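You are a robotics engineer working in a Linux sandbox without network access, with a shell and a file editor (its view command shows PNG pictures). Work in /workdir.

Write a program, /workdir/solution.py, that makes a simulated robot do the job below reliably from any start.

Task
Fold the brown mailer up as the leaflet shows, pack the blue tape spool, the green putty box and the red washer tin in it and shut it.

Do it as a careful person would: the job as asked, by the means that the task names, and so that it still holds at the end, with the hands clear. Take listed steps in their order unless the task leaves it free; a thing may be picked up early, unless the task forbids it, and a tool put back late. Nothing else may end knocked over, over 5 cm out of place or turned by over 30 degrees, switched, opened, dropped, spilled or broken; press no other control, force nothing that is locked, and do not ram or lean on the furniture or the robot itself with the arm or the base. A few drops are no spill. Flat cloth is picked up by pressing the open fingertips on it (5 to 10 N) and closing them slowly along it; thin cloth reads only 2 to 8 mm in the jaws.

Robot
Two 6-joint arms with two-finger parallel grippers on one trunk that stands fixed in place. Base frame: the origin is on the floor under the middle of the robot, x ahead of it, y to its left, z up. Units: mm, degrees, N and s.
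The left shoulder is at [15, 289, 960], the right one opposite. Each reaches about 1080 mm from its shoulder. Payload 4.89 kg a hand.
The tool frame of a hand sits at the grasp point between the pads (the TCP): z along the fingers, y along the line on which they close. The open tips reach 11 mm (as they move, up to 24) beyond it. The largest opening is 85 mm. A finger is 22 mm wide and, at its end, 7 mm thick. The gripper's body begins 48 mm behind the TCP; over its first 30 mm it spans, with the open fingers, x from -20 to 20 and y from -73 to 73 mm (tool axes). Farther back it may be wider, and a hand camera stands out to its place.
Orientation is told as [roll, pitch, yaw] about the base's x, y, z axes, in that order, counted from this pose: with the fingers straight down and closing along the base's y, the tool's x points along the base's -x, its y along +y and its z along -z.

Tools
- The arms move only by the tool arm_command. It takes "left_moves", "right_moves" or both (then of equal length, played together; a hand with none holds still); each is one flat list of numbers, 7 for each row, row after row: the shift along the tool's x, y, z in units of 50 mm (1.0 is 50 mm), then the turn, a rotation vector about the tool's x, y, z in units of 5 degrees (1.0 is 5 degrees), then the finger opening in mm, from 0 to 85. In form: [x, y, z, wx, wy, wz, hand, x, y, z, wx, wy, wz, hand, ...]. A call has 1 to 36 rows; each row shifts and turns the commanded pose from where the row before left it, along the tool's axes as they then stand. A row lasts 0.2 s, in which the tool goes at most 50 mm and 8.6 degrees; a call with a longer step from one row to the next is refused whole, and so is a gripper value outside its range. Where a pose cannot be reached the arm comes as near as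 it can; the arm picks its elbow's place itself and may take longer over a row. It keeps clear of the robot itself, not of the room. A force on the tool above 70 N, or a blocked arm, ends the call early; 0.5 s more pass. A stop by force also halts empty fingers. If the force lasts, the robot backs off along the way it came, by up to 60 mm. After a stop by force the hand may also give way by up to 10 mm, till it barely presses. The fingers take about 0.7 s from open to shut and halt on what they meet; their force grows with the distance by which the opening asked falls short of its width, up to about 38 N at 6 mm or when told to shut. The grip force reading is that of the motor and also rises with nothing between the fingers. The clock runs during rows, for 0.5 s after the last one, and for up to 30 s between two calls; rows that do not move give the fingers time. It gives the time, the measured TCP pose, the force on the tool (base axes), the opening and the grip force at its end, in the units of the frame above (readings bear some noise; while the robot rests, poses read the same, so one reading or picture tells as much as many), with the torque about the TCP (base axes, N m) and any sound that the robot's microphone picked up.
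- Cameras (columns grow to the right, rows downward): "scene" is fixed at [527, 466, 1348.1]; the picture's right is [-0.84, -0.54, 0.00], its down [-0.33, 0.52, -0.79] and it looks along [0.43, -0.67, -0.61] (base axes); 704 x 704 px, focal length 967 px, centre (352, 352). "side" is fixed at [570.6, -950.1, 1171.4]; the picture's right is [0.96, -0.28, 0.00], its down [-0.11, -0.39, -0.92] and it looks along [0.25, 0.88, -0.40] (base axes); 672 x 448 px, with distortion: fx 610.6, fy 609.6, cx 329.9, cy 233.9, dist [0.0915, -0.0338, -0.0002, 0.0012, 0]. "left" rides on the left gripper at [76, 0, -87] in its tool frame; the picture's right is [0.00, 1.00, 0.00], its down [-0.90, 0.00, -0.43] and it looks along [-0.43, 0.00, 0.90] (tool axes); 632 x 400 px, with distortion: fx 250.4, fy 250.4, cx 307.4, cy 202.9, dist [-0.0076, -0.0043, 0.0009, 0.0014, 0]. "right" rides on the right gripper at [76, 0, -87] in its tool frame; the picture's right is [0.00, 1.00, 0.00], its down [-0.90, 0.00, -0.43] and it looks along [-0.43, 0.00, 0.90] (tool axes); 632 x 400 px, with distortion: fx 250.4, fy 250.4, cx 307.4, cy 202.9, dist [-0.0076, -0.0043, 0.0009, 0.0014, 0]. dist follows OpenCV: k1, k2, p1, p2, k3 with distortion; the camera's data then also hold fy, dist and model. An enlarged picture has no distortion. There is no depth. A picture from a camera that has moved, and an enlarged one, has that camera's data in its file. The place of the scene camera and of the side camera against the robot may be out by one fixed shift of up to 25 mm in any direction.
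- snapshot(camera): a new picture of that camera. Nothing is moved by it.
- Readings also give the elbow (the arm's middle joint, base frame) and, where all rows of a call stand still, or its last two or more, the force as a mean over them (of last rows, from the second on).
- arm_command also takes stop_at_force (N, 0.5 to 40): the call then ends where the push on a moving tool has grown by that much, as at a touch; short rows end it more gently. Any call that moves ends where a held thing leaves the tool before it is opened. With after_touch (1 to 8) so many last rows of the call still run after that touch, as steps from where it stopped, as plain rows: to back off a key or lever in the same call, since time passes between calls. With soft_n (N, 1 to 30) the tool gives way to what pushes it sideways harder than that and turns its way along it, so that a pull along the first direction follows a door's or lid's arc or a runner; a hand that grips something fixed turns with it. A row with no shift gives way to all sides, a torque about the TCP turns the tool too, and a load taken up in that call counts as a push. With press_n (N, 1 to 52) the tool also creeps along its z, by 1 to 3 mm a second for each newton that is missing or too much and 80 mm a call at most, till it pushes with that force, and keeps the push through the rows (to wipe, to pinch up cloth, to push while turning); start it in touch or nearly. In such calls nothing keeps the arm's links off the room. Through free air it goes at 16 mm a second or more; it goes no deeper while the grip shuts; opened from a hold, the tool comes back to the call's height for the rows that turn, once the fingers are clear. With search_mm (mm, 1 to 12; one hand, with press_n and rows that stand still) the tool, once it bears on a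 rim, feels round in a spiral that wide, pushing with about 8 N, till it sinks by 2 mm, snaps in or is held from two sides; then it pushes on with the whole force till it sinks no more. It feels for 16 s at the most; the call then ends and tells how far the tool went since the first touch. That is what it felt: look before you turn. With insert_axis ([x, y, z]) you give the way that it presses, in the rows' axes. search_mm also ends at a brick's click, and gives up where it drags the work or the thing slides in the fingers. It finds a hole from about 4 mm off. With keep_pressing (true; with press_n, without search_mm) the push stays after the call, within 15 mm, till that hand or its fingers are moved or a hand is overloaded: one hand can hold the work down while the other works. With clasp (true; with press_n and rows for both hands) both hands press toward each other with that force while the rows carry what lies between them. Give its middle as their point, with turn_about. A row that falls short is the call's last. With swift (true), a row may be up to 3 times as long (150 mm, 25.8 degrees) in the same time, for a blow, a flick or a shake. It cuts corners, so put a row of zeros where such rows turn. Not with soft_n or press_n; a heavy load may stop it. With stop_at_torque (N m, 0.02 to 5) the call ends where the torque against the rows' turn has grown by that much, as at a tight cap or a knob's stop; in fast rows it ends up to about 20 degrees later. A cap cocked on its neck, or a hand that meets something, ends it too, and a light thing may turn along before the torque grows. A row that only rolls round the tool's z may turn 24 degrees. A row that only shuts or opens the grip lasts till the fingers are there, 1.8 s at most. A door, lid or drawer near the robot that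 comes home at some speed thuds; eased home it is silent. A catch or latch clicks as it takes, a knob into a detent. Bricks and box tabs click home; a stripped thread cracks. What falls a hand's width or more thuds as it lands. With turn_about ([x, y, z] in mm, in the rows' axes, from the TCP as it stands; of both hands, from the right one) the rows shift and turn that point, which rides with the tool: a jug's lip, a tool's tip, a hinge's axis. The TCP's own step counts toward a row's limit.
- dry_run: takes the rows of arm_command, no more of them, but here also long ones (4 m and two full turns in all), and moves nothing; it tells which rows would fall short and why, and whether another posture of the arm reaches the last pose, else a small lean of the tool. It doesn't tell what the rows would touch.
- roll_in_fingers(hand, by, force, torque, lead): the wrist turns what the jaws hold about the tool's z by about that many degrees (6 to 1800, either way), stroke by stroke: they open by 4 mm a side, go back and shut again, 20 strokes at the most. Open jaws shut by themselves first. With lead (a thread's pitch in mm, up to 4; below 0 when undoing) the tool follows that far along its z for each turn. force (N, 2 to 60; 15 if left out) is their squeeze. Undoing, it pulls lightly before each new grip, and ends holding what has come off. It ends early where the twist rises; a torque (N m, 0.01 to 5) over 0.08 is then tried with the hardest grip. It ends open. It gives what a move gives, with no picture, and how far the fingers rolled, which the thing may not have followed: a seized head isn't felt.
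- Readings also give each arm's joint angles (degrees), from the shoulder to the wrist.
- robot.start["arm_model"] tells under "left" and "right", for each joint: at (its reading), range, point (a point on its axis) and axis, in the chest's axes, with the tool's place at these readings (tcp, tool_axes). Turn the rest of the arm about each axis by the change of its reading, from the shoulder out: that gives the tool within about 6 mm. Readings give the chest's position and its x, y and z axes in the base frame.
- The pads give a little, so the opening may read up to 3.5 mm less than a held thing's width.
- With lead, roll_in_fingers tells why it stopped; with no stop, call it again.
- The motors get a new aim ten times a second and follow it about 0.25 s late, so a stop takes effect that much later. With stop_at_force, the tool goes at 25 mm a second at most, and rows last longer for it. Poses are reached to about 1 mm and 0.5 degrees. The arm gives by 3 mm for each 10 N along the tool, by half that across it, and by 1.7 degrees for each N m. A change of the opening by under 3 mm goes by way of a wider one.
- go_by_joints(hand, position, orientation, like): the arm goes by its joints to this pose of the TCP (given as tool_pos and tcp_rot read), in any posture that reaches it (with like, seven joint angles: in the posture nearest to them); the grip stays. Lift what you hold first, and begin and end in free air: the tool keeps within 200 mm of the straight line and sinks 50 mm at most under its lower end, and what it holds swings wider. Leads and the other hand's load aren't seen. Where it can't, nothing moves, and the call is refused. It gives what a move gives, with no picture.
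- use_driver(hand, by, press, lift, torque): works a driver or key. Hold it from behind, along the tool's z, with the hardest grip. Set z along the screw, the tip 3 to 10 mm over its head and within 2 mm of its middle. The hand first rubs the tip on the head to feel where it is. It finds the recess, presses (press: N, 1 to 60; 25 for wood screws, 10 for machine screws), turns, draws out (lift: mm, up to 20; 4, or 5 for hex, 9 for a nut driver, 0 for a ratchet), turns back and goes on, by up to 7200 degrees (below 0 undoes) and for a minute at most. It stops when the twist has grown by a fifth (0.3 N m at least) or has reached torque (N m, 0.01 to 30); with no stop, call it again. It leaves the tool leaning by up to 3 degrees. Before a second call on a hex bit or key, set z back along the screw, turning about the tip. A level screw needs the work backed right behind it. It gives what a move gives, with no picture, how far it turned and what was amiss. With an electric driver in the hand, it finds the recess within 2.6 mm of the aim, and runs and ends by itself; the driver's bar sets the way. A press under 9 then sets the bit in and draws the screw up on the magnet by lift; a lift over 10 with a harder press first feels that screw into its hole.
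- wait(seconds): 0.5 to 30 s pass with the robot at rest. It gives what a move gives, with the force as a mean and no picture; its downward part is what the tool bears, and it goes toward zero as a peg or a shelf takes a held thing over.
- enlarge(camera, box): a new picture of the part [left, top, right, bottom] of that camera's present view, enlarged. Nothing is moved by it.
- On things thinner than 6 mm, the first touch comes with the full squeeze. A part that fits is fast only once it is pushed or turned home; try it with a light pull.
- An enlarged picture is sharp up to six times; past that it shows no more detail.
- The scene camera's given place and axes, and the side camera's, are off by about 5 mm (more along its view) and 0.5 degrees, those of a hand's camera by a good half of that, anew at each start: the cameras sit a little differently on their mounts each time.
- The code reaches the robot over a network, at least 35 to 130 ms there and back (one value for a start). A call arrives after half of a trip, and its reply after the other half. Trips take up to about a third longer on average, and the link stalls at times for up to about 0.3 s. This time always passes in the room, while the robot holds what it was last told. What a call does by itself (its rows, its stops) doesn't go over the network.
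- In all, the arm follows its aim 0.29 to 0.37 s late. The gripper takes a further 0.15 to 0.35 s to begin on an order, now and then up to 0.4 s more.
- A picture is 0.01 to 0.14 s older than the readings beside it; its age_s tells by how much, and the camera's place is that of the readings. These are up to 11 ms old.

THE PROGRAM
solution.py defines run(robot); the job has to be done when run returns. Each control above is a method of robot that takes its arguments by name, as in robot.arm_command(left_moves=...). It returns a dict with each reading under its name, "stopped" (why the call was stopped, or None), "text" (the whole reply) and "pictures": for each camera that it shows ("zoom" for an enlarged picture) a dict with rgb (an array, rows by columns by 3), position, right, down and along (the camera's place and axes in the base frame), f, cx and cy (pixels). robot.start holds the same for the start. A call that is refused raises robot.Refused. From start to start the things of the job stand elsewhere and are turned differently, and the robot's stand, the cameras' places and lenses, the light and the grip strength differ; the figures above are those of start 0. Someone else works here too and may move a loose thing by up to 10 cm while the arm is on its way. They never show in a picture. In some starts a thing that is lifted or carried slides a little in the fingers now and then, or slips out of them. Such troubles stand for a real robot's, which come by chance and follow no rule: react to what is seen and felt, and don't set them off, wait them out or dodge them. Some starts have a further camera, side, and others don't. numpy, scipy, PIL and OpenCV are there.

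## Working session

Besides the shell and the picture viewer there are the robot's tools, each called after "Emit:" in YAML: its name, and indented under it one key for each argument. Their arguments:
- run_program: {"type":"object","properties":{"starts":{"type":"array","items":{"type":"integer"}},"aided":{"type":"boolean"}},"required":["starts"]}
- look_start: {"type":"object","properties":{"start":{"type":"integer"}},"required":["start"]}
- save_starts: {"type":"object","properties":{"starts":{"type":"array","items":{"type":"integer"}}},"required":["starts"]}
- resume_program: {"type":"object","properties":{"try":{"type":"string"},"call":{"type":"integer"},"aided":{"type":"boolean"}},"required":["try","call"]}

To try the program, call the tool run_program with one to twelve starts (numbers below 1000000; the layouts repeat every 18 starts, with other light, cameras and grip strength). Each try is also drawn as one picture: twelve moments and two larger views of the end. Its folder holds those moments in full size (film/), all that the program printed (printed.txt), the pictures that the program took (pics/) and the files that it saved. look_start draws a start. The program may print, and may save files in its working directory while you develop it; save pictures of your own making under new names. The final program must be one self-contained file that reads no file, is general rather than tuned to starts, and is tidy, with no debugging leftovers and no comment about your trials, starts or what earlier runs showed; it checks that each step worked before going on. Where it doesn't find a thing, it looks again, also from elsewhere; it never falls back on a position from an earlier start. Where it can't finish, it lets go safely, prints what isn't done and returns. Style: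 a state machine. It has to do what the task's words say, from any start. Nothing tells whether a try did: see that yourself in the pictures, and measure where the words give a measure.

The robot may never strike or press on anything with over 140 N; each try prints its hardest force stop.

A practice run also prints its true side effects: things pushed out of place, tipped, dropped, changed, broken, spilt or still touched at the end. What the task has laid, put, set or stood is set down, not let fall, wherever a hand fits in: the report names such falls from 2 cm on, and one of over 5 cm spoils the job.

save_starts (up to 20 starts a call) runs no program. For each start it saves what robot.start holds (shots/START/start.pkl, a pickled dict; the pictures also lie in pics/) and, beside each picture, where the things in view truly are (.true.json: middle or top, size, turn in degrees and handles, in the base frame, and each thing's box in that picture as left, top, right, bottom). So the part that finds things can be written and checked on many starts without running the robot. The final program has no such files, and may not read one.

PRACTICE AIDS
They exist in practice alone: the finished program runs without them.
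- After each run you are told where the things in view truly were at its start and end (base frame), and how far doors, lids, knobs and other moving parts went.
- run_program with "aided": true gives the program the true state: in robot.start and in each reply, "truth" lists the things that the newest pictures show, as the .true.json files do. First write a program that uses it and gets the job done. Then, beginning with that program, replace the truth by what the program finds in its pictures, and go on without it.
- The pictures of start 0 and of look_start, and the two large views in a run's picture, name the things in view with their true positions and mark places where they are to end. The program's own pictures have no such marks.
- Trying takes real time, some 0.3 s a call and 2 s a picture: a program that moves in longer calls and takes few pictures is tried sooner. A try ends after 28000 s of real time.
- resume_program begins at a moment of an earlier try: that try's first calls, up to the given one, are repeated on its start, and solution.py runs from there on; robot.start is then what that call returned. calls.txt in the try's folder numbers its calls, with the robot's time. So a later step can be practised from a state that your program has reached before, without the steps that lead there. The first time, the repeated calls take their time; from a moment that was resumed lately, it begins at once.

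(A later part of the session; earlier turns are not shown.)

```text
truly, parts that move: brown mailer right front ear turns from 90 (shut) to 0 (open) degrees: -0 at the start, -0 to 151.6 on the way, 89.5 at the end; brown mailer front wall turns from 90 (shut) to 0 (open) degrees: 0 at the start, -1.1 to 89.5 on the way, 83.2 at the end; brown mailer right outer wall turns from 90 (shut) to 0 (open) degrees: -0 at the start, -0 to 90.4 on the way, 89.5 at the end; brown mailer right wall top turns from 90 (shut) to 0 (open) degrees: 0 at the start, -0.1 to 90.8 on the way, 83.4 at the end; brown mailer right inner wall turns from 90 (shut) to 0 (open) degrees: 0 at the start, 0 to 109.8 on the way, 95.8 at the end; brown mailer left front ear turns from 90 (shut) to 0 (open) degrees: -0 at the start, -0 to 154 on the way, 89.7 at the end; brown mailer right back ear turns from 90 (shut) to 0 (open) degrees: 0 at the start, -35.9 to 153.9 on the way, 89.5 at the end; brown mailer left outer wall turns from 90 (shut) to 0 (open) degrees: -0 at the start, -0 to 90.4 on the way, 89.5 at the end
The mailer is folded, packed and shut.

start 55: the program ran to its end; ended at 621 s after 322 calls; force stops 0; side effects: none; picture: runs/050_start55/film.png
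truly, at the start (base frame, mm): brown mailer middle [715.0, -234.0, 721.0], turned -87.0 degrees; blue tape spool middle [997.0, -26.0, 728.0], turned 142.0 degrees; brown mailer inside top [719.0, -234.0, 723.0], turned -87.0 degrees; green putty box middle [947.0, -469.0, 729.0], turned -3.0 degrees; red washer tin middle [876.0, 116.0, 728.0], turned 68.0 degrees; brown mailer right front ear middle [639.0, -352.0, 721.0], turned to -0.0 degrees (shut 90.0, open 0.0); brown mailer right inner wall middle [724.0, -421.0, 721.0], turned to 0.0 degrees (shut 90.0, open 0.0); brown mailer right wall top middle [722.0, -389.0, 721.0], turned to 0.0 degrees (shut 90.0, open 0.0); brown mailer right outer wall middle [721.0, -357.0, 721.0], turned to -0.0 degrees (shut 90.0, open 0.0); brown mailer front wall middle [633.0, -238.0, 721.0], turned to -0.0 degrees (shut 90.0, open 0.0); brown mailer right back ear middle [802.0, -344.0, 721.0], turned to 0.0 degrees (shut 90.0, open 0.0); brown mailer left inner wall middle [707.0, -48.0, 721.0], turned to 0.0 degrees (shut 90.0, open 0.0); yellow screen middle [787.0, 305.0, 741.0], turned -90.0 degrees; brown mailer left wall top middle [709.0, -80.0, 721.0], turned to 0.0 degrees (shut 90.0, open 0.0); brown mailer left front ear middle [629.0, -125.0, 721.0], turned to -0.0 degrees (shut 90.0, open 0.0); brown mailer left outer wall middle [710.0, -112.0, 721.0], turned to -0.0 degrees (shut 90.0, open 0.0)
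truly, at the end (base frame, mm): brown mailer middle [689.0, -160.0, 721.0], turned -90.0 degrees; blue tape spool middle [714.0, -119.0, 731.0], turned 165.0 degrees; brown mailer inside top [693.0, -160.0, 723.0], turned -90.0 degrees; green putty box middle [689.0, -220.0, 732.0], turned 4.0 degrees; red washer tin middle [671.0, -162.0, 731.0], turned 88.0 degrees; brown mailer right wall top middle [689.0, -250.0, 780.0], turned to 85.7 degrees (shut 90.0, open 0.0); brown mailer left wall top middle [688.0, -70.0, 780.0], turned to 82.2 degrees (shut 90.0, open 0.0); brown mailer right outer wall middle [689.0, -254.0, 751.0], turned to 89.5 degrees (shut 90.0, open 0.0); brown mailer left outer wall middle [688.0, -67.0, 751.0], turned to 89.6 degrees (shut 90.0, open 0.0); brown mailer right lid wing middle [690.0, -242.0, 756.0], turned to 91.7 degrees (shut 90.0, open 0.0); brown mailer left lid wing middle [689.0, -78.0, 756.0], turned to 89.1 degrees (shut 90.0, open 0.0); brown mailer right front ear middle [656.0, -250.0, 752.0], turned to 89.8 degrees (shut 90.0, open 0.0); brown mailer right inner wall middle [689.0, -247.0, 752.0], turned to 93.5 degrees (shut 90.0, open 0.0); brown mailer left front ear middle [655.0, -70.0, 752.0], turned to 89.4 degrees (shut 90.0, open 0.0); brown mailer left inner wall middle [688.0, -74.0, 752.0], turned to 97.0 degrees (shut 90.0, open 0.0); brown mailer right back ear middle [719.0, -250.0, 749.0], turned to 89.5 degrees (shut 90.0, open 0.0)
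truly, parts that move: brown mailer right front ear turns from 90 (shut) to 0 (open) degrees: -0 at the start, -0 to 153.2 on the way, 89.8 at the end; brown mailer right inner wall turns from 90 (shut) to 0 (open) degrees: 0 at the start, 0 to 109.5 on the way, 93.5 at the end; brown mailer right wall top turns from 90 (shut) to 0 (open) degrees: 0 at the start, 0 to 93.1 on the way, 85.7 at the end; brown mailer right outer wall turns from 90 (shut) to 0 (open) degrees: -0 at the start, -0 to 90.4 on the way, 89.5 at the end; brown mailer front wall turns from 90 (shut) to 0 (open) degrees: -0 at the start, -0.2 to 89.7 on the way, 83.2 at the end; brown mailer right back ear turns from 90 (shut) to 0 (open) degrees: 0 at the start, -35.3 to 150.3 on the way, 89.5 at the end; brown mailer left inner wall turns from 90 (shut) to 0 (open) degrees: 0 at the start, 0 to 109.7 on the way, 97 at the end; brown mailer left wall top turns from 90 (shut) to 0 (open) degrees: 0 at the start, -0.2 to 99.2 on the way, 82.2 at the end
The mailer is folded, packed and shut.

start 56: the program ran to its end; ended at 654 s after 300 calls; force stops 0; side effects: none; picture: runs/050_start56/film.png
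truly, at the start (base frame, mm): brown mailer middle [761.0, -304.0, 721.0], turned -73.0 degrees; blue tape spool middle [882.0, 123.0, 728.0], turned 109.0 degrees; brown mailer inside top [765.0, -303.0, 723.0], turned -73.0 degrees; green putty box middle [912.0, -447.0, 729.0], turned -89.0 degrees; red washer tin middle [868.0, -61.0, 728.0], turned 1.0 degrees; brown mailer right front ear middle [715.0, -436.0, 721.0], turned to -0.0 degrees (shut 90.0, open 0.0); brown mailer front wall middle [681.0, -328.0, 721.0], turned to 0.0 degrees (shut 90.0, open 0.0); brown mailer right outer wall middle [796.0, -422.0, 721.0], turned to -0.0 degrees (shut 90.0, open 0.0); brown mailer right wall top middle [805.0, -453.0, 721.0], turned to 0.0 degrees (shut 90.0, open 0.0); brown mailer right inner wall middle [814.0, -483.0, 721.0], turned to 0.0 degrees (shut 90.0, open 0.0); brown mailer left front ear middle [650.0, -218.0, 721.0], turned to -0.0 degrees (shut 90.0, open 0.0); brown mailer right back ear middle [871.0, -390.0, 721.0], turned to 0.0 degrees (shut 90.0, open 0.0); brown mailer back wall middle [841.0, -280.0, 721.0], turned to -0.0 degrees (shut 90.0, open 0.0); brown mailer left outer wall middle [726.0, -187.0, 721.0], turned to -0.0 degrees (shut 90.0, open 0.0); brown mailer left inner wall middle [708.0, -125.0, 721.0], turned to 0.0 degrees (shut 90.0, open 0.0); brown mailer left wall top middle [717.0, -156.0, 721.0], turned to 0.0 degrees (shut 90.0, open 0.0)
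truly, at the end (base frame, mm): brown mailer middle [685.0, -164.0, 721.0], turned -90.0 degrees; blue tape spool middle [710.0, -119.0, 731.0], turned 128.0 degrees; brown mailer inside top [689.0, -164.0, 723.0], turned -90.0 degrees; green putty box middle [687.0, -220.0, 732.0], turned 5.0 degrees; red washer tin middle [667.0, -163.0, 731.0], turned 62.0 degrees; brown mailer right wall top middle [685.0, -254.0, 780.0], turned to 84.9 degrees (shut 90.0, open 0.0); brown mailer left wall top middle [686.0, -74.0, 780.0], turned to 84.9 degrees (shut 90.0, open 0.0); brown mailer right outer wall middle [684.0, -258.0, 751.0], turned to 89.5 degrees (shut 90.0, open 0.0); brown mailer left outer wall middle [686.0, -70.0, 751.0], turned to 89.5 degrees (shut 90.0, open 0.0); brown mailer right lid wing middle [685.0, -246.0, 757.0], turned to 90.8 degrees (shut 90.0, open 0.0); brown mailer left lid wing middle [686.0, -82.0, 757.0], turned to 90.9 degrees (shut 90.0, open 0.0); brown mailer left front ear middle [652.0, -74.0, 752.0], turned to 89.5 degrees (shut 90.0, open 0.0); brown mailer right front ear middle [651.0, -254.0, 752.0], turned to 89.7 degrees (shut 90.0, open 0.0); brown mailer right inner wall middle [685.0, -250.0, 752.0], turned to 94.3 degrees (shut 90.0, open 0.0); brown mailer left inner wall middle [685.0, -78.0, 752.0], turned to 94.3 degrees (shut 90.0, open 0.0); brown mailer right back ear middle [714.0, -254.0, 749.0], turned to 89.5 degrees (shut 90.0, open 0.0)
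truly, parts that move: brown mailer right front ear turns from 90 (shut) to 0 (open) degrees: -0 at the start, -0 to 157.2 on the way, 89.7 at the end; brown mailer front wall turns from 90 (shut) to 0 (open) degrees: 0 at the start, -0.5 to 89.4 on the way, 83.2 at the end; brown mailer right outer wall turns from 90 (shut) to 0 (open) degrees: -0 at the start, -0 to 90.4 on the way, 89.5 at the end; brown mailer right wall top turns from 90 (shut) to 0 (open) degrees: 0 at the start, -0.2 to 90.3 on the way, 84.9 at the end; brown mailer right inner wall turns from 90 (shut) to 0 (open) degrees: 0 at the start, 0 to 109.7 on the way, 94.3 at the end; brown mailer left front ear turns from 90 (shut) to 0 (open) degrees: -0 at the start, -0 to 149.6 on the way, 89.5 at the end; brown mailer right back ear turns from 90 (shut) to 0 (open) degrees: 0 at the start, -36.7 to 149.7 on the way, 89.5 at the end; brown mailer back wall turns from 90 (shut) to 0 (open) degrees: -0 at the start, -0.6 to 151 on the way, 91.3 at the end
The mailer is folded, packed and shut.

start 60: the program ran to its end; ended at 627 s after 294 calls; force stops 1, the hardest at 70 N; side effects: none; picture: runs/050_start60/film.png
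truly, at the start (base frame, mm): brown mailer middle [673.0, -175.0, 721.0], turned -91.0 degrees; blue tape spool middle [871.0, 153.0, 728.0], turned -26.0 degrees; brown mailer inside top [677.0, -175.0, 723.0], turned -91.0 degrees; green putty box middle [812.0, -443.0, 729.0], turned 46.0 degrees; red washer tin middle [951.0, 4.0, 728.0], turned -87.0 degrees; brown mailer right front ear middle [589.0, -287.0, 721.0], turned to -0.0 degrees (shut 90.0, open 0.0); brown mailer right inner wall middle [670.0, -361.0, 721.0], turned to 0.0 degrees (shut 90.0, open 0.0); brown mailer right wall top middle [670.0, -329.0, 721.0], turned to 0.0 degrees (shut 90.0, open 0.0); brown mailer right outer wall middle [671.0, -297.0, 721.0], turned to -0.0 degrees (shut 90.0, open 0.0); brown mailer left inner wall middle [676.0, 12.0, 721.0], turned to 0.0 degrees (shut 90.0, open 0.0); yellow screen middle [737.0, 305.0, 741.0], turned -90.0 degrees; brown mailer front wall middle [590.0, -173.0, 721.0], turned to -0.0 degrees (shut 90.0, open 0.0); brown mailer left front ear middle [593.0, -60.0, 721.0], turned to -0.0 degrees (shut 90.0, open 0.0); brown mailer left wall top middle [675.0, -20.0, 721.0], turned to 0.0 degrees (shut 90.0, open 0.0); brown mailer right back ear middle [752.0, -289.0, 721.0], turned to 0.0 degrees (shut 90.0, open 0.0); brown mailer left outer wall middle [675.0, -52.0, 721.0], turned to -0.0 degrees (shut 90.0, open 0.0)
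truly, at the end (base frame, mm): brown mailer middle [689.0, -157.0, 721.0], turned -90.0 degrees; blue tape spool middle [871.0, 153.0, 728.0], turned -26.0 degrees; brown mailer inside top [693.0, -157.0, 723.0], turned -90.0 degrees; green putty box middle [812.0, -443.0, 729.0], turned 46.0 degrees; red washer tin middle [951.0, 4.0, 728.0], turned -87.0 degrees; brown mailer tuck flap middle [764.0, -157.0, 909.0], turned to -0.0 degrees (shut 90.0, open 0.0); brown mailer left lid wing middle [755.0, -54.0, 832.0], turned to 0.0 degrees (shut 90.0, open 0.0); brown mailer right lid wing middle [756.0, -260.0, 832.0], turned to 0.7 degrees (shut 90.0, open 0.0); brown mailer lid middle [756.0, -157.0, 831.0], turned to 0.2 degrees (shut 90.0, open 0.0); brown mailer left wall top middle [689.0, -67.0, 780.0], turned to 89.4 degrees (shut 90.0, open 0.0); brown mailer right inner wall middle [690.0, -300.0, 765.0], turned to 65.9 degrees (shut 90.0, open 0.0); brown mailer left inner wall middle [689.0, -71.0, 751.0], turned to 89.9 degrees (shut 90.0, open 0.0); brown mailer left outer wall middle [689.0, -64.0, 751.0], turned to 89.4 degrees (shut 90.0, open 0.0); brown mailer left front ear middle [655.0, -67.0, 752.0], turned to 89.4 degrees (shut 90.0, open 0.0); brown mailer right front ear middle [656.0, -248.0, 752.0], turned to 88.1 degrees (shut 90.0, open 0.0); brown mailer right back ear middle [723.0, -248.0, 752.0], turned to 87.9 degrees (shut 90.0, open 0.0)
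truly, parts that move: brown mailer right front ear turns from 90 (shut) to 0 (open) degrees: -0 at the start, -0 to 156.4 on the way, 88.1 at the end; brown mailer right inner wall turns from 90 (shut) to 0 (open) degrees: 0 at the start, 0 to 123.3 on the way, 65.9 at the end; brown mailer right wall top turns from 90 (shut) to 0 (open) degrees: 0 at the start, -0.1 to 71.8 on the way, 36.9 at the end; brown mailer right outer wall turns from 90 (shut) to 0 (open) degrees: -0 at the start, -0 to 90.5 on the way, 12.3 at the end; brown mailer left inner wall turns from 90 (shut) to 0 (open) degrees: 0 at the start, 0 to 109.5 on the way, 89.9 at the end; brown mailer front wall turns from 90 (shut) to 0 (open) degrees: -0 at the start, -0 to 90.1 on the way, 83.9 at the end; brown mailer left front ear turns from 90 (shut) to 0 (open) degrees: -0 at the start, -0 to 155 on the way, 89.4 at the end; brown mailer left wall top turns from 90 (shut) to 0 (open) degrees: 0 at the start, -0.3 to 100 on the way, 89.4 at the end
right_wall: the side wall's tabs do not click
right_wall: an arm was stopped: stopped in row 6 (right hand): the force on the tool passed its limit at 70 N (the readings are from after the stop); the commanded pose is now the measured one
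right_wall: the side wall's tabs do not click
Not done: the step 'right_wall' and all after it, so the mailer is not shut. Packed: nothing.

start 63: the program ran to its end; ended at 642 s after 301 calls; force stops 0; side effects: none; picture: runs/050_start63/film.png
truly, at the start (base frame, mm): brown mailer middle [736.0, -153.0, 721.0], turned -108.0 degrees; blue tape spool middle [1005.0, 178.0, 728.0], turned -6.0 degrees; brown mailer inside top [740.0, -154.0, 723.0], turned -108.0 degrees; green putty box middle [885.0, -360.0, 729.0], turned 55.0 degrees; red washer tin middle [933.0, 7.0, 728.0], turned -9.0 degrees; brown mailer right inner wall middle [680.0, -331.0, 721.0], turned to 0.0 degrees (shut 90.0, open 0.0); brown mailer right wall top middle [689.0, -300.0, 721.0], turned to 0.0 degrees (shut 90.0, open 0.0); brown mailer right outer wall middle [699.0, -270.0, 721.0], turned to -0.0 degrees (shut 90.0, open 0.0); brown mailer right front ear middle [624.0, -236.0, 721.0], turned to -0.0 degrees (shut 90.0, open 0.0); yellow screen middle [787.0, 405.0, 741.0], turned -90.0 degrees; brown mailer right back ear middle [780.0, -286.0, 721.0], turned to 0.0 degrees (shut 90.0, open 0.0); yellow screen middle [845.0, 405.0, 741.0], turned -90.0 degrees; brown mailer front wall middle [658.0, -128.0, 721.0], turned to 0.0 degrees (shut 90.0, open 0.0); screen board middle [845.0, 405.0, 729.0], turned -90.0 degrees; brown mailer left inner wall middle [793.0, 25.0, 721.0], turned to 0.0 degrees (shut 90.0, open 0.0); brown mailer back wall middle [816.0, -178.0, 721.0], turned to -0.0 degrees (shut 90.0, open 0.0)
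truly, at the end (base frame, mm): brown mailer middle [684.0, -169.0, 721.0], turned -91.0 degrees; blue tape spool middle [711.0, -128.0, 731.0], turned 4.0 degrees; brown mailer inside top [688.0, -170.0, 723.0], turned -91.0 degrees; green putty box middle [684.0, -230.0, 732.0], turned 7.0 degrees; red washer tin middle [663.0, -173.0, 731.0], turned 12.0 degrees; brown mailer right wall top middle [682.0, -260.0, 780.0], turned to 85.7 degrees (shut 90.0, open 0.0); brown mailer left wall top middle [686.0, -79.0, 780.0], turned to 85.1 degrees (shut 90.0, open 0.0); brown mailer right outer wall middle [682.0, -263.0, 751.0], turned to 89.5 degrees (shut 90.0, open 0.0); brown mailer left outer wall middle [686.0, -76.0, 751.0], turned to 89.5 degrees (shut 90.0, open 0.0); brown mailer right lid wing middle [683.0, -251.0, 756.0], turned to 90.2 degrees (shut 90.0, open 0.0); brown mailer right front ear middle [649.0, -259.0, 752.0], turned to 89.7 degrees (shut 90.0, open 0.0); brown mailer left lid wing middle [686.0, -87.0, 756.0], turned to 89.3 degrees (shut 90.0, open 0.0); brown mailer left front ear middle [652.0, -79.0, 752.0], turned to 89.7 degrees (shut 90.0, open 0.0); brown mailer right inner wall middle [682.0, -256.0, 752.0], turned to 93.6 degrees (shut 90.0, open 0.0); brown mailer left inner wall middle [686.0, -83.0, 752.0], turned to 94.2 degrees (shut 90.0, open 0.0); brown mailer right back ear middle [712.0, -260.0, 749.0], turned to 89.5 degrees (shut 90.0, open 0.0)
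truly, parts that move: brown mailer right inner wall turns from 90 (shut) to 0 (open) degrees: 0 at the start, 0 to 108.9 on the way, 93.6 at the end; brown mailer right wall top turns from 90 (shut) to 0 (open) degrees: 0 at the start, -0.2 to 90.2 on the way, 85.7 at the end; brown mailer right outer wall turns from 90 (shut) to 0 (open) degrees: -0 at the start, -0 to 90.3 on the way, 89.5 at the end; brown mailer right front ear turns from 90 (shut) to 0 (open) degrees: -0 at the start, -0 to 152.6 on the way, 89.7 at the end; brown mailer right back ear turns from 90 (shut) to 0 (open) degrees: 0 at the start, -34.5 to 148.5 on the way, 89.5 at the end; brown mailer front wall turns from 90 (shut) to 0 (open) degrees: 0 at the start, -0.2 to 89.1 on the way, 83.2 at the end; brown mailer left inner wall turns from 90 (shut) to 0 (open) degrees: 0 at the start, 0 to 101.7 on the way, 94.2 at the end; brown mailer back wall turns from 90 (shut) to 0 (open) degrees: -0 at the start, -0.2 to 150.4 on the way, 91.3 at the end
The mailer is folded, packed and shut.

start 66: the program ran to its end; ended at 558 s after 254 calls; force stops 1, the hardest at 71 N; side effects: none; picture: runs/050_start66/film.png
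truly, at the start (base frame, mm): brown mailer middle [689.0, -134.0, 721.0], turned -107.0 degrees; blue tape spool middle [723.0, 144.0, 728.0], turned -110.0 degrees; brown mailer inside top [692.0, -135.0, 723.0], turned -107.0 degrees; green putty box middle [1037.0, -410.0, 729.0], turned 0.0 degrees; red washer tin middle [880.0, 64.0, 728.0], turned 29.0 degrees; brown mailer left front ear middle [645.0, -1.0, 721.0], turned to -0.0 degrees (shut 90.0, open 0.0); brown mailer right inner wall middle [633.0, -312.0, 721.0], turned to 0.0 degrees (shut 90.0, open 0.0); brown mailer right wall top middle [642.0, -281.0, 721.0], turned to 0.0 degrees (shut 90.0, open 0.0); brown mailer right outer wall middle [652.0, -251.0, 721.0], turned to -0.0 degrees (shut 90.0, open 0.0); brown mailer right front ear middle [577.0, -218.0, 721.0], turned to -0.0 degrees (shut 90.0, open 0.0); brown mailer left inner wall middle [744.0, 44.0, 721.0], turned to 0.0 degrees (shut 90.0, open 0.0); brown mailer left wall top middle [735.0, 14.0, 721.0], turned to 0.0 degrees (shut 90.0, open 0.0); brown mailer left outer wall middle [725.0, -17.0, 721.0], turned to -0.0 degrees (shut 90.0, open 0.0); brown mailer right back ear middle [732.0, -267.0, 721.0], turned to 0.0 degrees (shut 90.0, open 0.0); brown mailer front wall middle [610.0, -109.0, 721.0], turned to 0.0 degrees (shut 90.0, open 0.0); brown mailer right lid wing middle [815.0, -282.0, 721.0], turned to 0.0 degrees (shut 90.0, open 0.0)
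truly, at the end (base frame, mm): brown mailer middle [689.0, -165.0, 721.0], turned -90.0 degrees; blue tape spool middle [723.0, 144.0, 728.0], turned -110.0 degrees; brown mailer inside top [693.0, -165.0, 723.0], turned -90.0 degrees; green putty box middle [1037.0, -410.0, 729.0], turned 0.0 degrees; red washer tin middle [880.0, 64.0, 728.0], turned 29.0 degrees; brown mailer tuck flap middle [748.0, -165.0, 910.0], turned to -0.0 degrees (shut 90.0, open 0.0); brown mailer left lid wing middle [745.0, -62.0, 833.0], turned to 0.0 degrees (shut 90.0, open 0.0); brown mailer lid middle [746.0, -165.0, 832.0], turned to -0.1 degrees (shut 90.0, open 0.0); brown mailer right lid wing middle [746.0, -268.0, 833.0], turned to 0.9 degrees (shut 90.0, open 0.0); brown mailer left wall top middle [688.0, -75.0, 780.0], turned to 85.6 degrees (shut 90.0, open 0.0); brown mailer right inner wall middle [689.0, -273.0, 787.0], turned to 70.6 degrees (shut 90.0, open 0.0); brown mailer left inner wall middle [688.0, -79.0, 752.0], turned to 93.7 degrees (shut 90.0, open 0.0); brown mailer left outer wall middle [688.0, -71.0, 751.0], turned to 89.4 degrees (shut 90.0, open 0.0); brown mailer left front ear middle [654.0, -75.0, 752.0], turned to 89.4 degrees (shut 90.0, open 0.0); brown mailer left back ear middle [765.0, -65.0, 748.0], turned to -66.2 degrees (shut 90.0, open 0.0); brown mailer right wall top middle [689.0, -297.0, 769.0], turned to 29.6 degrees (shut 90.0, open 0.0)
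truly, parts that move: brown mailer left front ear turns from 90 (shut) to 0 (open) degrees: -0 at the start, -0 to 155.9 on the way, 89.4 at the end; brown mailer right inner wall turns from 90 (shut) to 0 (open) degrees: 0 at the start, 0 to 120.5 on the way, 70.6 at the end; brown mailer right wall top turns from 90 (shut) to 0 (open) degrees: 0 at the start, -0.2 to 55.7 on the way, 29.6 at the end; brown mailer right outer wall turns from 90 (shut) to 0 (open) degrees: -0 at the start, -0 to 90.3 on the way, 49.3 at the end; brown mailer right front ear turns from 90 (shut) to 0 (open) degrees: -0 at the start, -0 to 154.3 on the way, 85.1 at the end; brown mailer left inner wall turns from 90 (shut) to 0 (open) degrees: 0 at the start, 0 to 109.4 on the way, 93.7 at the end; brown mailer left wall top turns from 90 (shut) to 0 (open) degrees: 0 at the start, -0.2 to 100.1 on the way, 85.6 at the end; brown mailer left outer wall turns from 90 (shut) to 0 (open) degrees: -0 at the start, -0 to 90.5 on the way, 89.4 at the end
right_wall: the side wall's tabs do not click
right_wall: the side wall's tabs do not click
right_wall: an arm was stopped: stopped in row 1 (right hand): the force on the tool passed its limit at 71 N (the readings are from after the stop); the commanded pose is now the measured one
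Not done: the step 'right_wall' and all after it, so the mailer is not shut. Packed: nothing.

start 67: the program ran to its end; ended at 645 s after 339 calls; force stops 0; side effects: none; picture: runs/050_start67/film.png
truly, at the start (base frame, mm): brown mailer middle [778.0, -160.0, 721.0], turned -119.0 degrees; blue tape spool middle [762.0, 104.0, 728.0], turned 10.0 degrees; brown mailer inside top [782.0, -162.0, 723.0], turned -119.0 degrees; green putty box middle [1044.0, -368.0, 729.0], turned -34.0 degrees; red washer tin middle [981.0, 3.0, 728.0], turned -18.0 degrees; brown mailer right inner wall middle [688.0, -323.0, 721.0], turned to 0.0 degrees (shut 90.0, open 0.0); brown mailer right wall top middle [703.0, -295.0, 721.0], turned to 0.0 degrees (shut 90.0, open 0.0); brown mailer right outer wall middle [719.0, -267.0, 721.0], turned to -0.0 degrees (shut 90.0, open 0.0); brown mailer right back ear middle [795.0, -298.0, 721.0], turned to 0.0 degrees (shut 90.0, open 0.0); brown mailer right front ear middle [652.0, -219.0, 721.0], turned to -0.0 degrees (shut 90.0, open 0.0); brown mailer right lid wing middle [873.0, -330.0, 721.0], turned to 0.0 degrees (shut 90.0, open 0.0); yellow screen middle [787.0, 355.0, 741.0], turned -90.0 degrees; brown mailer left front ear middle [762.0, -21.0, 721.0], turned to -0.0 degrees (shut 90.0, open 0.0); yellow screen middle [845.0, 355.0, 741.0], turned -90.0 degrees; brown mailer back wall middle [851.0, -200.0, 721.0], turned to -0.0 degrees (shut 90.0, open 0.0); screen board middle [845.0, 355.0, 729.0], turned -90.0 degrees
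truly, at the end (base frame, mm): brown mailer middle [689.0, -173.0, 721.0], turned -91.0 degrees; blue tape spool middle [714.0, -132.0, 731.0], turned 36.0 degrees; brown mailer inside top [693.0, -173.0, 723.0], turned -91.0 degrees; green putty box middle [690.0, -232.0, 732.0], turned 5.0 degrees; red washer tin middle [674.0, -178.0, 731.0], turned 6.0 degrees; brown mailer right wall top middle [688.0, -263.0, 780.0], turned to 82.7 degrees (shut 90.0, open 0.0); brown mailer left wall top middle [690.0, -83.0, 780.0], turned to 82.3 degrees (shut 90.0, open 0.0); brown mailer right outer wall middle [688.0, -267.0, 751.0], turned to 89.6 degrees (shut 90.0, open 0.0); brown mailer right lid wing middle [688.0, -255.0, 756.0], turned to 89.0 degrees (shut 90.0, open 0.0); brown mailer left outer wall middle [691.0, -80.0, 751.0], turned to 89.6 degrees (shut 90.0, open 0.0); brown mailer right front ear middle [654.0, -263.0, 752.0], turned to 89.8 degrees (shut 90.0, open 0.0); brown mailer right inner wall middle [688.0, -260.0, 752.0], turned to 96.6 degrees (shut 90.0, open 0.0); brown mailer left lid wing middle [691.0, -91.0, 756.0], turned to 90.1 degrees (shut 90.0, open 0.0); brown mailer left front ear middle [657.0, -83.0, 752.0], turned to 89.9 degrees (shut 90.0, open 0.0); brown mailer left inner wall middle [690.0, -87.0, 752.0], turned to 96.9 degrees (shut 90.0, open 0.0); brown mailer right back ear middle [718.0, -264.0, 749.0], turned to 89.5 degrees (shut 90.0, open 0.0)
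truly, parts that move: brown mailer right inner wall turns from 90 (shut) to 0 (open) degrees: 0 at the start, 0 to 109.9 on the way, 96.6 at the end; brown mailer right wall top turns from 90 (shut) to 0 (open) degrees: 0 at the start, -0.2 to 98.9 on the way, 82.7 at the end; brown mailer right outer wall turns from 90 (shut) to 0 (open) degrees: -0 at the start, -0 to 90.4 on the way, 89.6 at the end; brown mailer right back ear turns from 90 (shut) to 0 (open) degrees: 0 at the start, -34.3 to 152.1 on the way, 89.5 at the end; brown mailer right front ear turns from 90 (shut) to 0 (open) degrees: -0 at the start, -0 to 152.3 on the way, 89.8 at the end; brown mailer right lid wing turns from 90 (shut) to 0 (open) degrees: 0 at the start, 0 to 151.1 on the way, 89 at the end; brown mailer left front ear turns from 90 (shut) to 0 (open) degrees: -0 at the start, -0 to 157.9 on the way, 89.9 at the end; brown mailer back wall turns from 90 (shut) to 0 (open) degrees: -0 at the start, -0.7 to 150.7 on the way, 91.3 at the end
The mailer is folded, packed and shut.

start 68: the program ran to its end; ended at 554 s after 262 calls; force stops 0; side effects: none; picture: runs/050_start68/film.png
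truly, at the start (base frame, mm): brown mailer middle [746.0, -256.0, 721.0], turned 18.0 degrees; blue tape spool middle [777.0, 155.0, 728.0], turned 142.0 degrees; brown mailer inside top [745.0, -252.0, 723.0], turned 18.0 degrees; green putty box middle [847.0, -404.0, 729.0], turned 173.0 degrees; red washer tin middle [927.0, 39.0, 728.0], turned -141.0 degrees; brown mailer left inner wall middle [569.0, -313.0, 721.0], turned to -0.0 degrees (shut 90.0, open 0.0); brown mailer left wall top middle [599.0, -304.0, 721.0], turned to -0.0 degrees (shut 90.0, open 0.0); brown mailer left outer wall middle [630.0, -294.0, 721.0], turned to -0.0 degrees (shut 90.0, open 0.0); brown mailer left front ear middle [663.0, -369.0, 721.0], turned to -0.0 degrees (shut 90.0, open 0.0); brown mailer left back ear middle [613.0, -213.0, 721.0], turned to 0.0 degrees (shut 90.0, open 0.0); brown mailer tuck flap middle [672.0, -26.0, 721.0], turned to -0.0 degrees (shut 90.0, open 0.0); brown mailer front wall middle [772.0, -335.0, 721.0], turned to 0.0 degrees (shut 90.0, open 0.0); brown mailer left lid wing middle [597.0, -131.0, 721.0], turned to 0.0 degrees (shut 90.0, open 0.0); brown mailer back wall middle [721.0, -177.0, 721.0], turned to -0.0 degrees (shut 90.0, open 0.0); brown mailer lid middle [696.0, -100.0, 721.0], turned to -0.0 degrees (shut 90.0, open 0.0); yellow screen middle [737.0, 355.0, 741.0], turned -90.0 degrees
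truly, at the end (base frame, mm): brown mailer middle [688.0, -199.0, 723.0], turned -92.0 degrees; blue tape spool middle [777.0, 155.0, 728.0], turned 142.0 degrees; brown mailer inside top [692.0, -199.0, 724.0], turned -92.0 degrees; green putty box middle [845.0, -414.0, 729.0], turned -176.0 degrees; red washer tin middle [927.0, 39.0, 728.0], turned -141.0 degrees; brown mailer tuck flap middle [814.0, -205.0, 896.0], turned to 0.1 degrees (shut 90.0, open 0.0); brown mailer left lid wing middle [787.0, -100.0, 827.0], turned to 0.1 degrees (shut 90.0, open 0.0); brown mailer right lid wing middle [781.0, -306.0, 824.0], turned to 0.9 degrees (shut 90.0, open 0.0); brown mailer lid middle [784.0, -203.0, 825.0], turned to -0.3 degrees (shut 90.0, open 0.0); brown mailer left wall top middle [690.0, -109.0, 782.0], turned to 87.7 degrees (shut 90.0, open 0.0); brown mailer right inner wall middle [684.0, -323.0, 785.0], turned to 62.8 degrees (shut 90.0, open 0.0); brown mailer right wall top middle [684.0, -340.0, 760.0], turned to 29.5 degrees (shut 90.0, open 0.0); brown mailer left outer wall middle [690.0, -106.0, 753.0], turned to 89.4 degrees (shut 90.0, open 0.0); brown mailer left inner wall middle [690.0, -113.0, 754.0], turned to 91.6 degrees (shut 90.0, open 0.0); brown mailer right back ear middle [728.0, -291.0, 756.0], turned to 87.7 degrees (shut 90.0, open 0.0); brown mailer left front ear middle [657.0, -108.0, 754.0], turned to 89.4 degrees (shut 90.0, open 0.0)
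truly, parts that move: brown mailer left inner wall turns from 90 (shut) to 0 (open) degrees: -0 at the start, -0 to 109.8 on the way, 91.6 at the end; brown mailer left wall top turns from 90 (shut) to 0 (open) degrees: -0 at the start, -0.2 to 100.4 on the way, 87.7 at the end; brown mailer left outer wall turns from 90 (shut) to 0 (open) degrees: -0 at the start, -0 to 90.5 on the way, 89.4 at the end; brown mailer left front ear turns from 90 (shut) to 0 (open) degrees: -0 at the start, -0 to 152.9 on the way, 89.4 at the end; brown mailer left back ear turns from 90 (shut) to 0 (open) degrees: 0 at the start, -37.4 to 0.1 on the way, -25.3 at the end; brown mailer tuck flap turns from 90 (shut) to 0 (open) degrees: -0 at the start, -0 to 0.1 on the way, 0.1 at the end; brown mailer front wall turns from 90 (shut) to 0 (open) degrees: 0 at the start, -0.3 to 89.2 on the way, 83.7 at the end; brown mailer left lid wing turns from 90 (shut) to 0 (open) degrees: 0 at the start, 0 to 0.2 on the way, 0.1 at the end
right_wall: the side wall's tabs do not click
right_wall: the card is not between the fingers
right_wall: the card is not between the fingers
Not done: the step 'right_wall' and all after it, so the mailer is not shut. Packed: nothing.

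start 71: the program ran to its end; ended at 683 s after 328 calls; force stops 0; side effects: pressed on grey bench with the arm or base; picture: runs/050_start71/film.png
truly, at the start (base frame, mm): brown mailer middle [692.0, -206.0, 721.0], turned -107.0 degrees; blue tape spool middle [915.0, -11.0, 728.0], turned 25.0 degrees; brown mailer inside top [696.0, -207.0, 723.0], turned -107.0 degrees; green putty box middle [893.0, -397.0, 729.0], turned 154.0 degrees; red washer tin middle [794.0, 152.0, 728.0], turned -27.0 degrees; brown mailer left inner wall middle [748.0, -27.0, 721.0], turned to 0.0 degrees (shut 90.0, open 0.0); brown mailer left front ear middle [648.0, -73.0, 721.0], turned to -0.0 degrees (shut 90.0, open 0.0); brown mailer right inner wall middle [636.0, -384.0, 721.0], turned to 0.0 degrees (shut 90.0, open 0.0); brown mailer right wall top middle [646.0, -353.0, 721.0], turned to 0.0 degrees (shut 90.0, open 0.0); brown mailer left wall top middle [739.0, -58.0, 721.0], turned to 0.0 degrees (shut 90.0, open 0.0); brown mailer right outer wall middle [655.0, -322.0, 721.0], turned to -0.0 degrees (shut 90.0, open 0.0); brown mailer left outer wall middle [729.0, -89.0, 721.0], turned to -0.0 degrees (shut 90.0, open 0.0); brown mailer right front ear middle [580.0, -289.0, 721.0], turned to -0.0 degrees (shut 90.0, open 0.0); brown mailer right back ear middle [736.0, -338.0, 721.0], turned to 0.0 degrees (shut 90.0, open 0.0); yellow screen middle [687.0, 355.0, 741.0], turned -90.0 degrees; yellow screen middle [745.0, 355.0, 741.0], turned -90.0 degrees
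truly, at the end (base frame, mm): brown mailer middle [689.0, -158.0, 721.0], turned -89.0 degrees; blue tape spool middle [713.0, -118.0, 731.0], turned 54.0 degrees; brown mailer inside top [693.0, -157.0, 723.0], turned -89.0 degrees; green putty box middle [693.0, -215.0, 732.0], turned -169.0 degrees; red washer tin middle [668.0, -162.0, 731.0], turned -8.0 degrees; brown mailer tuck flap middle [731.0, -157.0, 901.0], turned to 49.3 degrees (shut 90.0, open 0.0); brown mailer right lid wing middle [728.0, -238.0, 833.0], turned to 92.6 degrees (shut 90.0, open 0.0); brown mailer lid middle [748.0, -157.0, 832.0], turned to 1.2 degrees (shut 90.0, open 0.0); brown mailer left lid wing middle [726.0, -76.0, 833.0], turned to 91.3 degrees (shut 90.0, open 0.0); brown mailer right wall top middle [690.0, -248.0, 780.0], turned to 86.3 degrees (shut 90.0, open 0.0); brown mailer left wall top middle [688.0, -67.0, 780.0], turned to 86.7 degrees (shut 90.0, open 0.0); brown mailer left front ear middle [654.0, -68.0, 752.0], turned to 89.4 degrees (shut 90.0, open 0.0); brown mailer front wall middle [631.0, -158.0, 750.0], turned to 83.5 degrees (shut 90.0, open 0.0); brown mailer back wall middle [744.0, -157.0, 751.0], turned to 86.6 degrees (shut 90.0, open 0.0); brown mailer right back ear middle [722.0, -247.0, 750.0], turned to 89.4 degrees (shut 90.0, open 0.0); brown mailer right inner wall middle [690.0, -244.0, 751.0], turned to 93.0 degrees (shut 90.0, open 0.0)
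truly, parts that move: brown mailer left inner wall turns from 90 (shut) to 0 (open) degrees: 0 at the start, 0 to 98.6 on the way, 92.6 at the end; brown mailer left front ear turns from 90 (shut) to 0 (open) degrees: -0 at the start, -0 to 152.7 on the way, 89.4 at the end; brown mailer right inner wall turns from 90 (shut) to 0 (open) degrees: 0 at the start, 0 to 102.6 on the way, 93 at the end; brown mailer right wall top turns from 90 (shut) to 0 (open) degrees: 0 at the start, -0.2 to 91.7 on the way, 86.3 at the end; brown mailer left wall top turns from 90 (shut) to 0 (open) degrees: 0 at the start, -0.2 to 99.4 on the way, 86.7 at the end; brown mailer right outer wall turns from 90 (shut) to 0 (open) degrees: -0 at the start, -0 to 90.4 on the way, 89.5 at the end; brown mailer left outer wall turns from 90 (shut) to 0 (open) degrees: -0 at the start, -0 to 90.4 on the way, 89.5 at the end; brown mailer right front ear turns from 90 (shut) to 0 (open) degrees: -0 at the start, -0 to 160.3 on the way, 89.4 at the end
flap: an arm was stopped: stopped in row 14 (right hand): the arm was blocked (forearm on something outside); the commanded pose is now the measured one
recover: an arm was stopped: stopped in row 4 (right hand): the arm was blocked (forearm on something outside); the commanded pose is now the measured one
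recover: an arm was stopped: stopped in row 7 (right hand): the arm was blocked (forearm on something outside); the commanded pose is now the measured one
flap: an arm was stopped: stopped in row 2 (right hand): the arm was blocked (hand on the other arm); the commanded pose is now the measured one
flap: the card is not between the fingers
Not done: the step 'flap' and all after it, so the mailer is not shut. Packed: blue tape spool, green putty box, red washer tin.

start 72: the program ran to its end; ended at 650 s after 347 calls; force stops 0; side effects: none; picture: runs/050_start72/film.png
truly, at the start (base frame, mm): brown mailer middle [720.0, -198.0, 721.0], turned -85.0 degrees; blue tape spool middle [920.0, 23.0, 728.0], turned -78.0 degrees; brown mailer inside top [724.0, -198.0, 723.0], turned -85.0 degrees; green putty box middle [873.0, -464.0, 729.0], turned 18.0 degrees; red washer tin middle [1035.0, 33.0, 728.0], turned 89.0 degrees; brown mailer right front ear middle [648.0, -319.0, 721.0], turned to -0.0 degrees (shut 90.0, open 0.0); brown mailer front wall middle [638.0, -206.0, 721.0], turned to -0.0 degrees (shut 90.0, open 0.0); yellow screen middle [787.0, 305.0, 741.0], turned -90.0 degrees; brown mailer right outer wall middle [731.0, -320.0, 721.0], turned to -0.0 degrees (shut 90.0, open 0.0); brown mailer right wall top middle [733.0, -353.0, 721.0], turned to 0.0 degrees (shut 90.0, open 0.0); brown mailer right inner wall middle [736.0, -384.0, 721.0], turned to 0.0 degrees (shut 90.0, open 0.0); brown mailer left inner wall middle [704.0, -13.0, 721.0], turned to 0.0 degrees (shut 90.0, open 0.0); brown mailer left wall top middle [707.0, -44.0, 721.0], turned to 0.0 degrees (shut 90.0, open 0.0); yellow screen middle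 [845.0, 305.0, 741.0], turned -90.0 degrees; brown mailer left front ear middle [629.0, -92.0, 721.0], turned to -0.0 degrees (shut 90.0, open 0.0); red nozzle middle [730.0, 416.0, 731.0], turned -90.0 degrees
truly, at the end (base frame, mm): brown mailer middle [689.0, -169.0, 721.0], turned -90.0 degrees; blue tape spool middle [714.0, -125.0, 731.0], turned -51.0 degrees; brown mailer inside top [693.0, -169.0, 723.0], turned -90.0 degrees; green putty box middle [689.0, -227.0, 732.0], turned 3.0 degrees; red washer tin middle [668.0, -172.0, 731.0], turned 111.0 degrees; brown mailer right wall top middle [690.0, -259.0, 780.0], turned to 90.0 degrees (shut 90.0, open 0.0); brown mailer left wall top middle [689.0, -78.0, 780.0], turned to 86.1 degrees (shut 90.0, open 0.0); brown mailer right outer wall middle [690.0, -262.0, 751.0], turned to 89.5 degrees (shut 90.0, open 0.0); brown mailer left outer wall middle [689.0, -75.0, 751.0], turned to 89.5 degrees (shut 90.0, open 0.0); brown mailer right lid wing middle [690.0, -251.0, 756.0], turned to 88.9 degrees (shut 90.0, open 0.0); brown mailer left front ear middle [655.0, -79.0, 752.0], turned to 89.4 degrees (shut 90.0, open 0.0); brown mailer left lid wing middle [689.0, -87.0, 756.0], turned to 91.9 degrees (shut 90.0, open 0.0); brown mailer right front ear middle [656.0, -259.0, 752.0], turned to 89.4 degrees (shut 90.0, open 0.0); brown mailer left inner wall middle [689.0, -82.0, 751.0], turned to 93.2 degrees (shut 90.0, open 0.0); brown mailer right inner wall middle [690.0, -255.0, 751.0], turned to 89.3 degrees (shut 90.0, open 0.0); brown mailer right back ear middle [719.0, -259.0, 749.0], turned to 89.5 degrees (shut 90.0, open 0.0)
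truly, parts that move: brown mailer right front ear turns from 90 (shut) to 0 (open) degrees: -0 at the start, -0 to 151.4 on the way, 89.4 at the end; brown mailer front wall turns from 90 (shut) to 0 (open) degrees: -0 at the start, -0.4 to 89.5 on the way, 83.7 at the end; brown mailer right outer wall turns from 90 (shut) to 0 (open) degrees: -0 at the start, -0 to 90.4 on the way, 89.5 at the end; brown mailer right wall top turns from 90 (shut) to 0 (open) degrees: 0 at the start, -0.1 to 97.4 on the way, 90 at the end; brown mailer right inner wall turns from 90 (shut) to 0 (open) degrees: 0 at the start, 0 to 100.9 on the way, 89.3 at the end; brown mailer left inner wall turns from 90 (shut) to 0 (open) degrees: 0 at the start, 0 to 106.7 on the way, 93.2 at the end; brown mailer left wall top turns from 90 (shut) to 0 (open) degrees: 0 at the start, -0.2 to 99.4 on the way, 86.1 at the end; brown mailer left front ear turns from 90 (shut) to 0 (open) degrees: -0 at the start, -0 to 151.9 on the way, 89.4 at the end
The mailer is folded, packed and shut.
```

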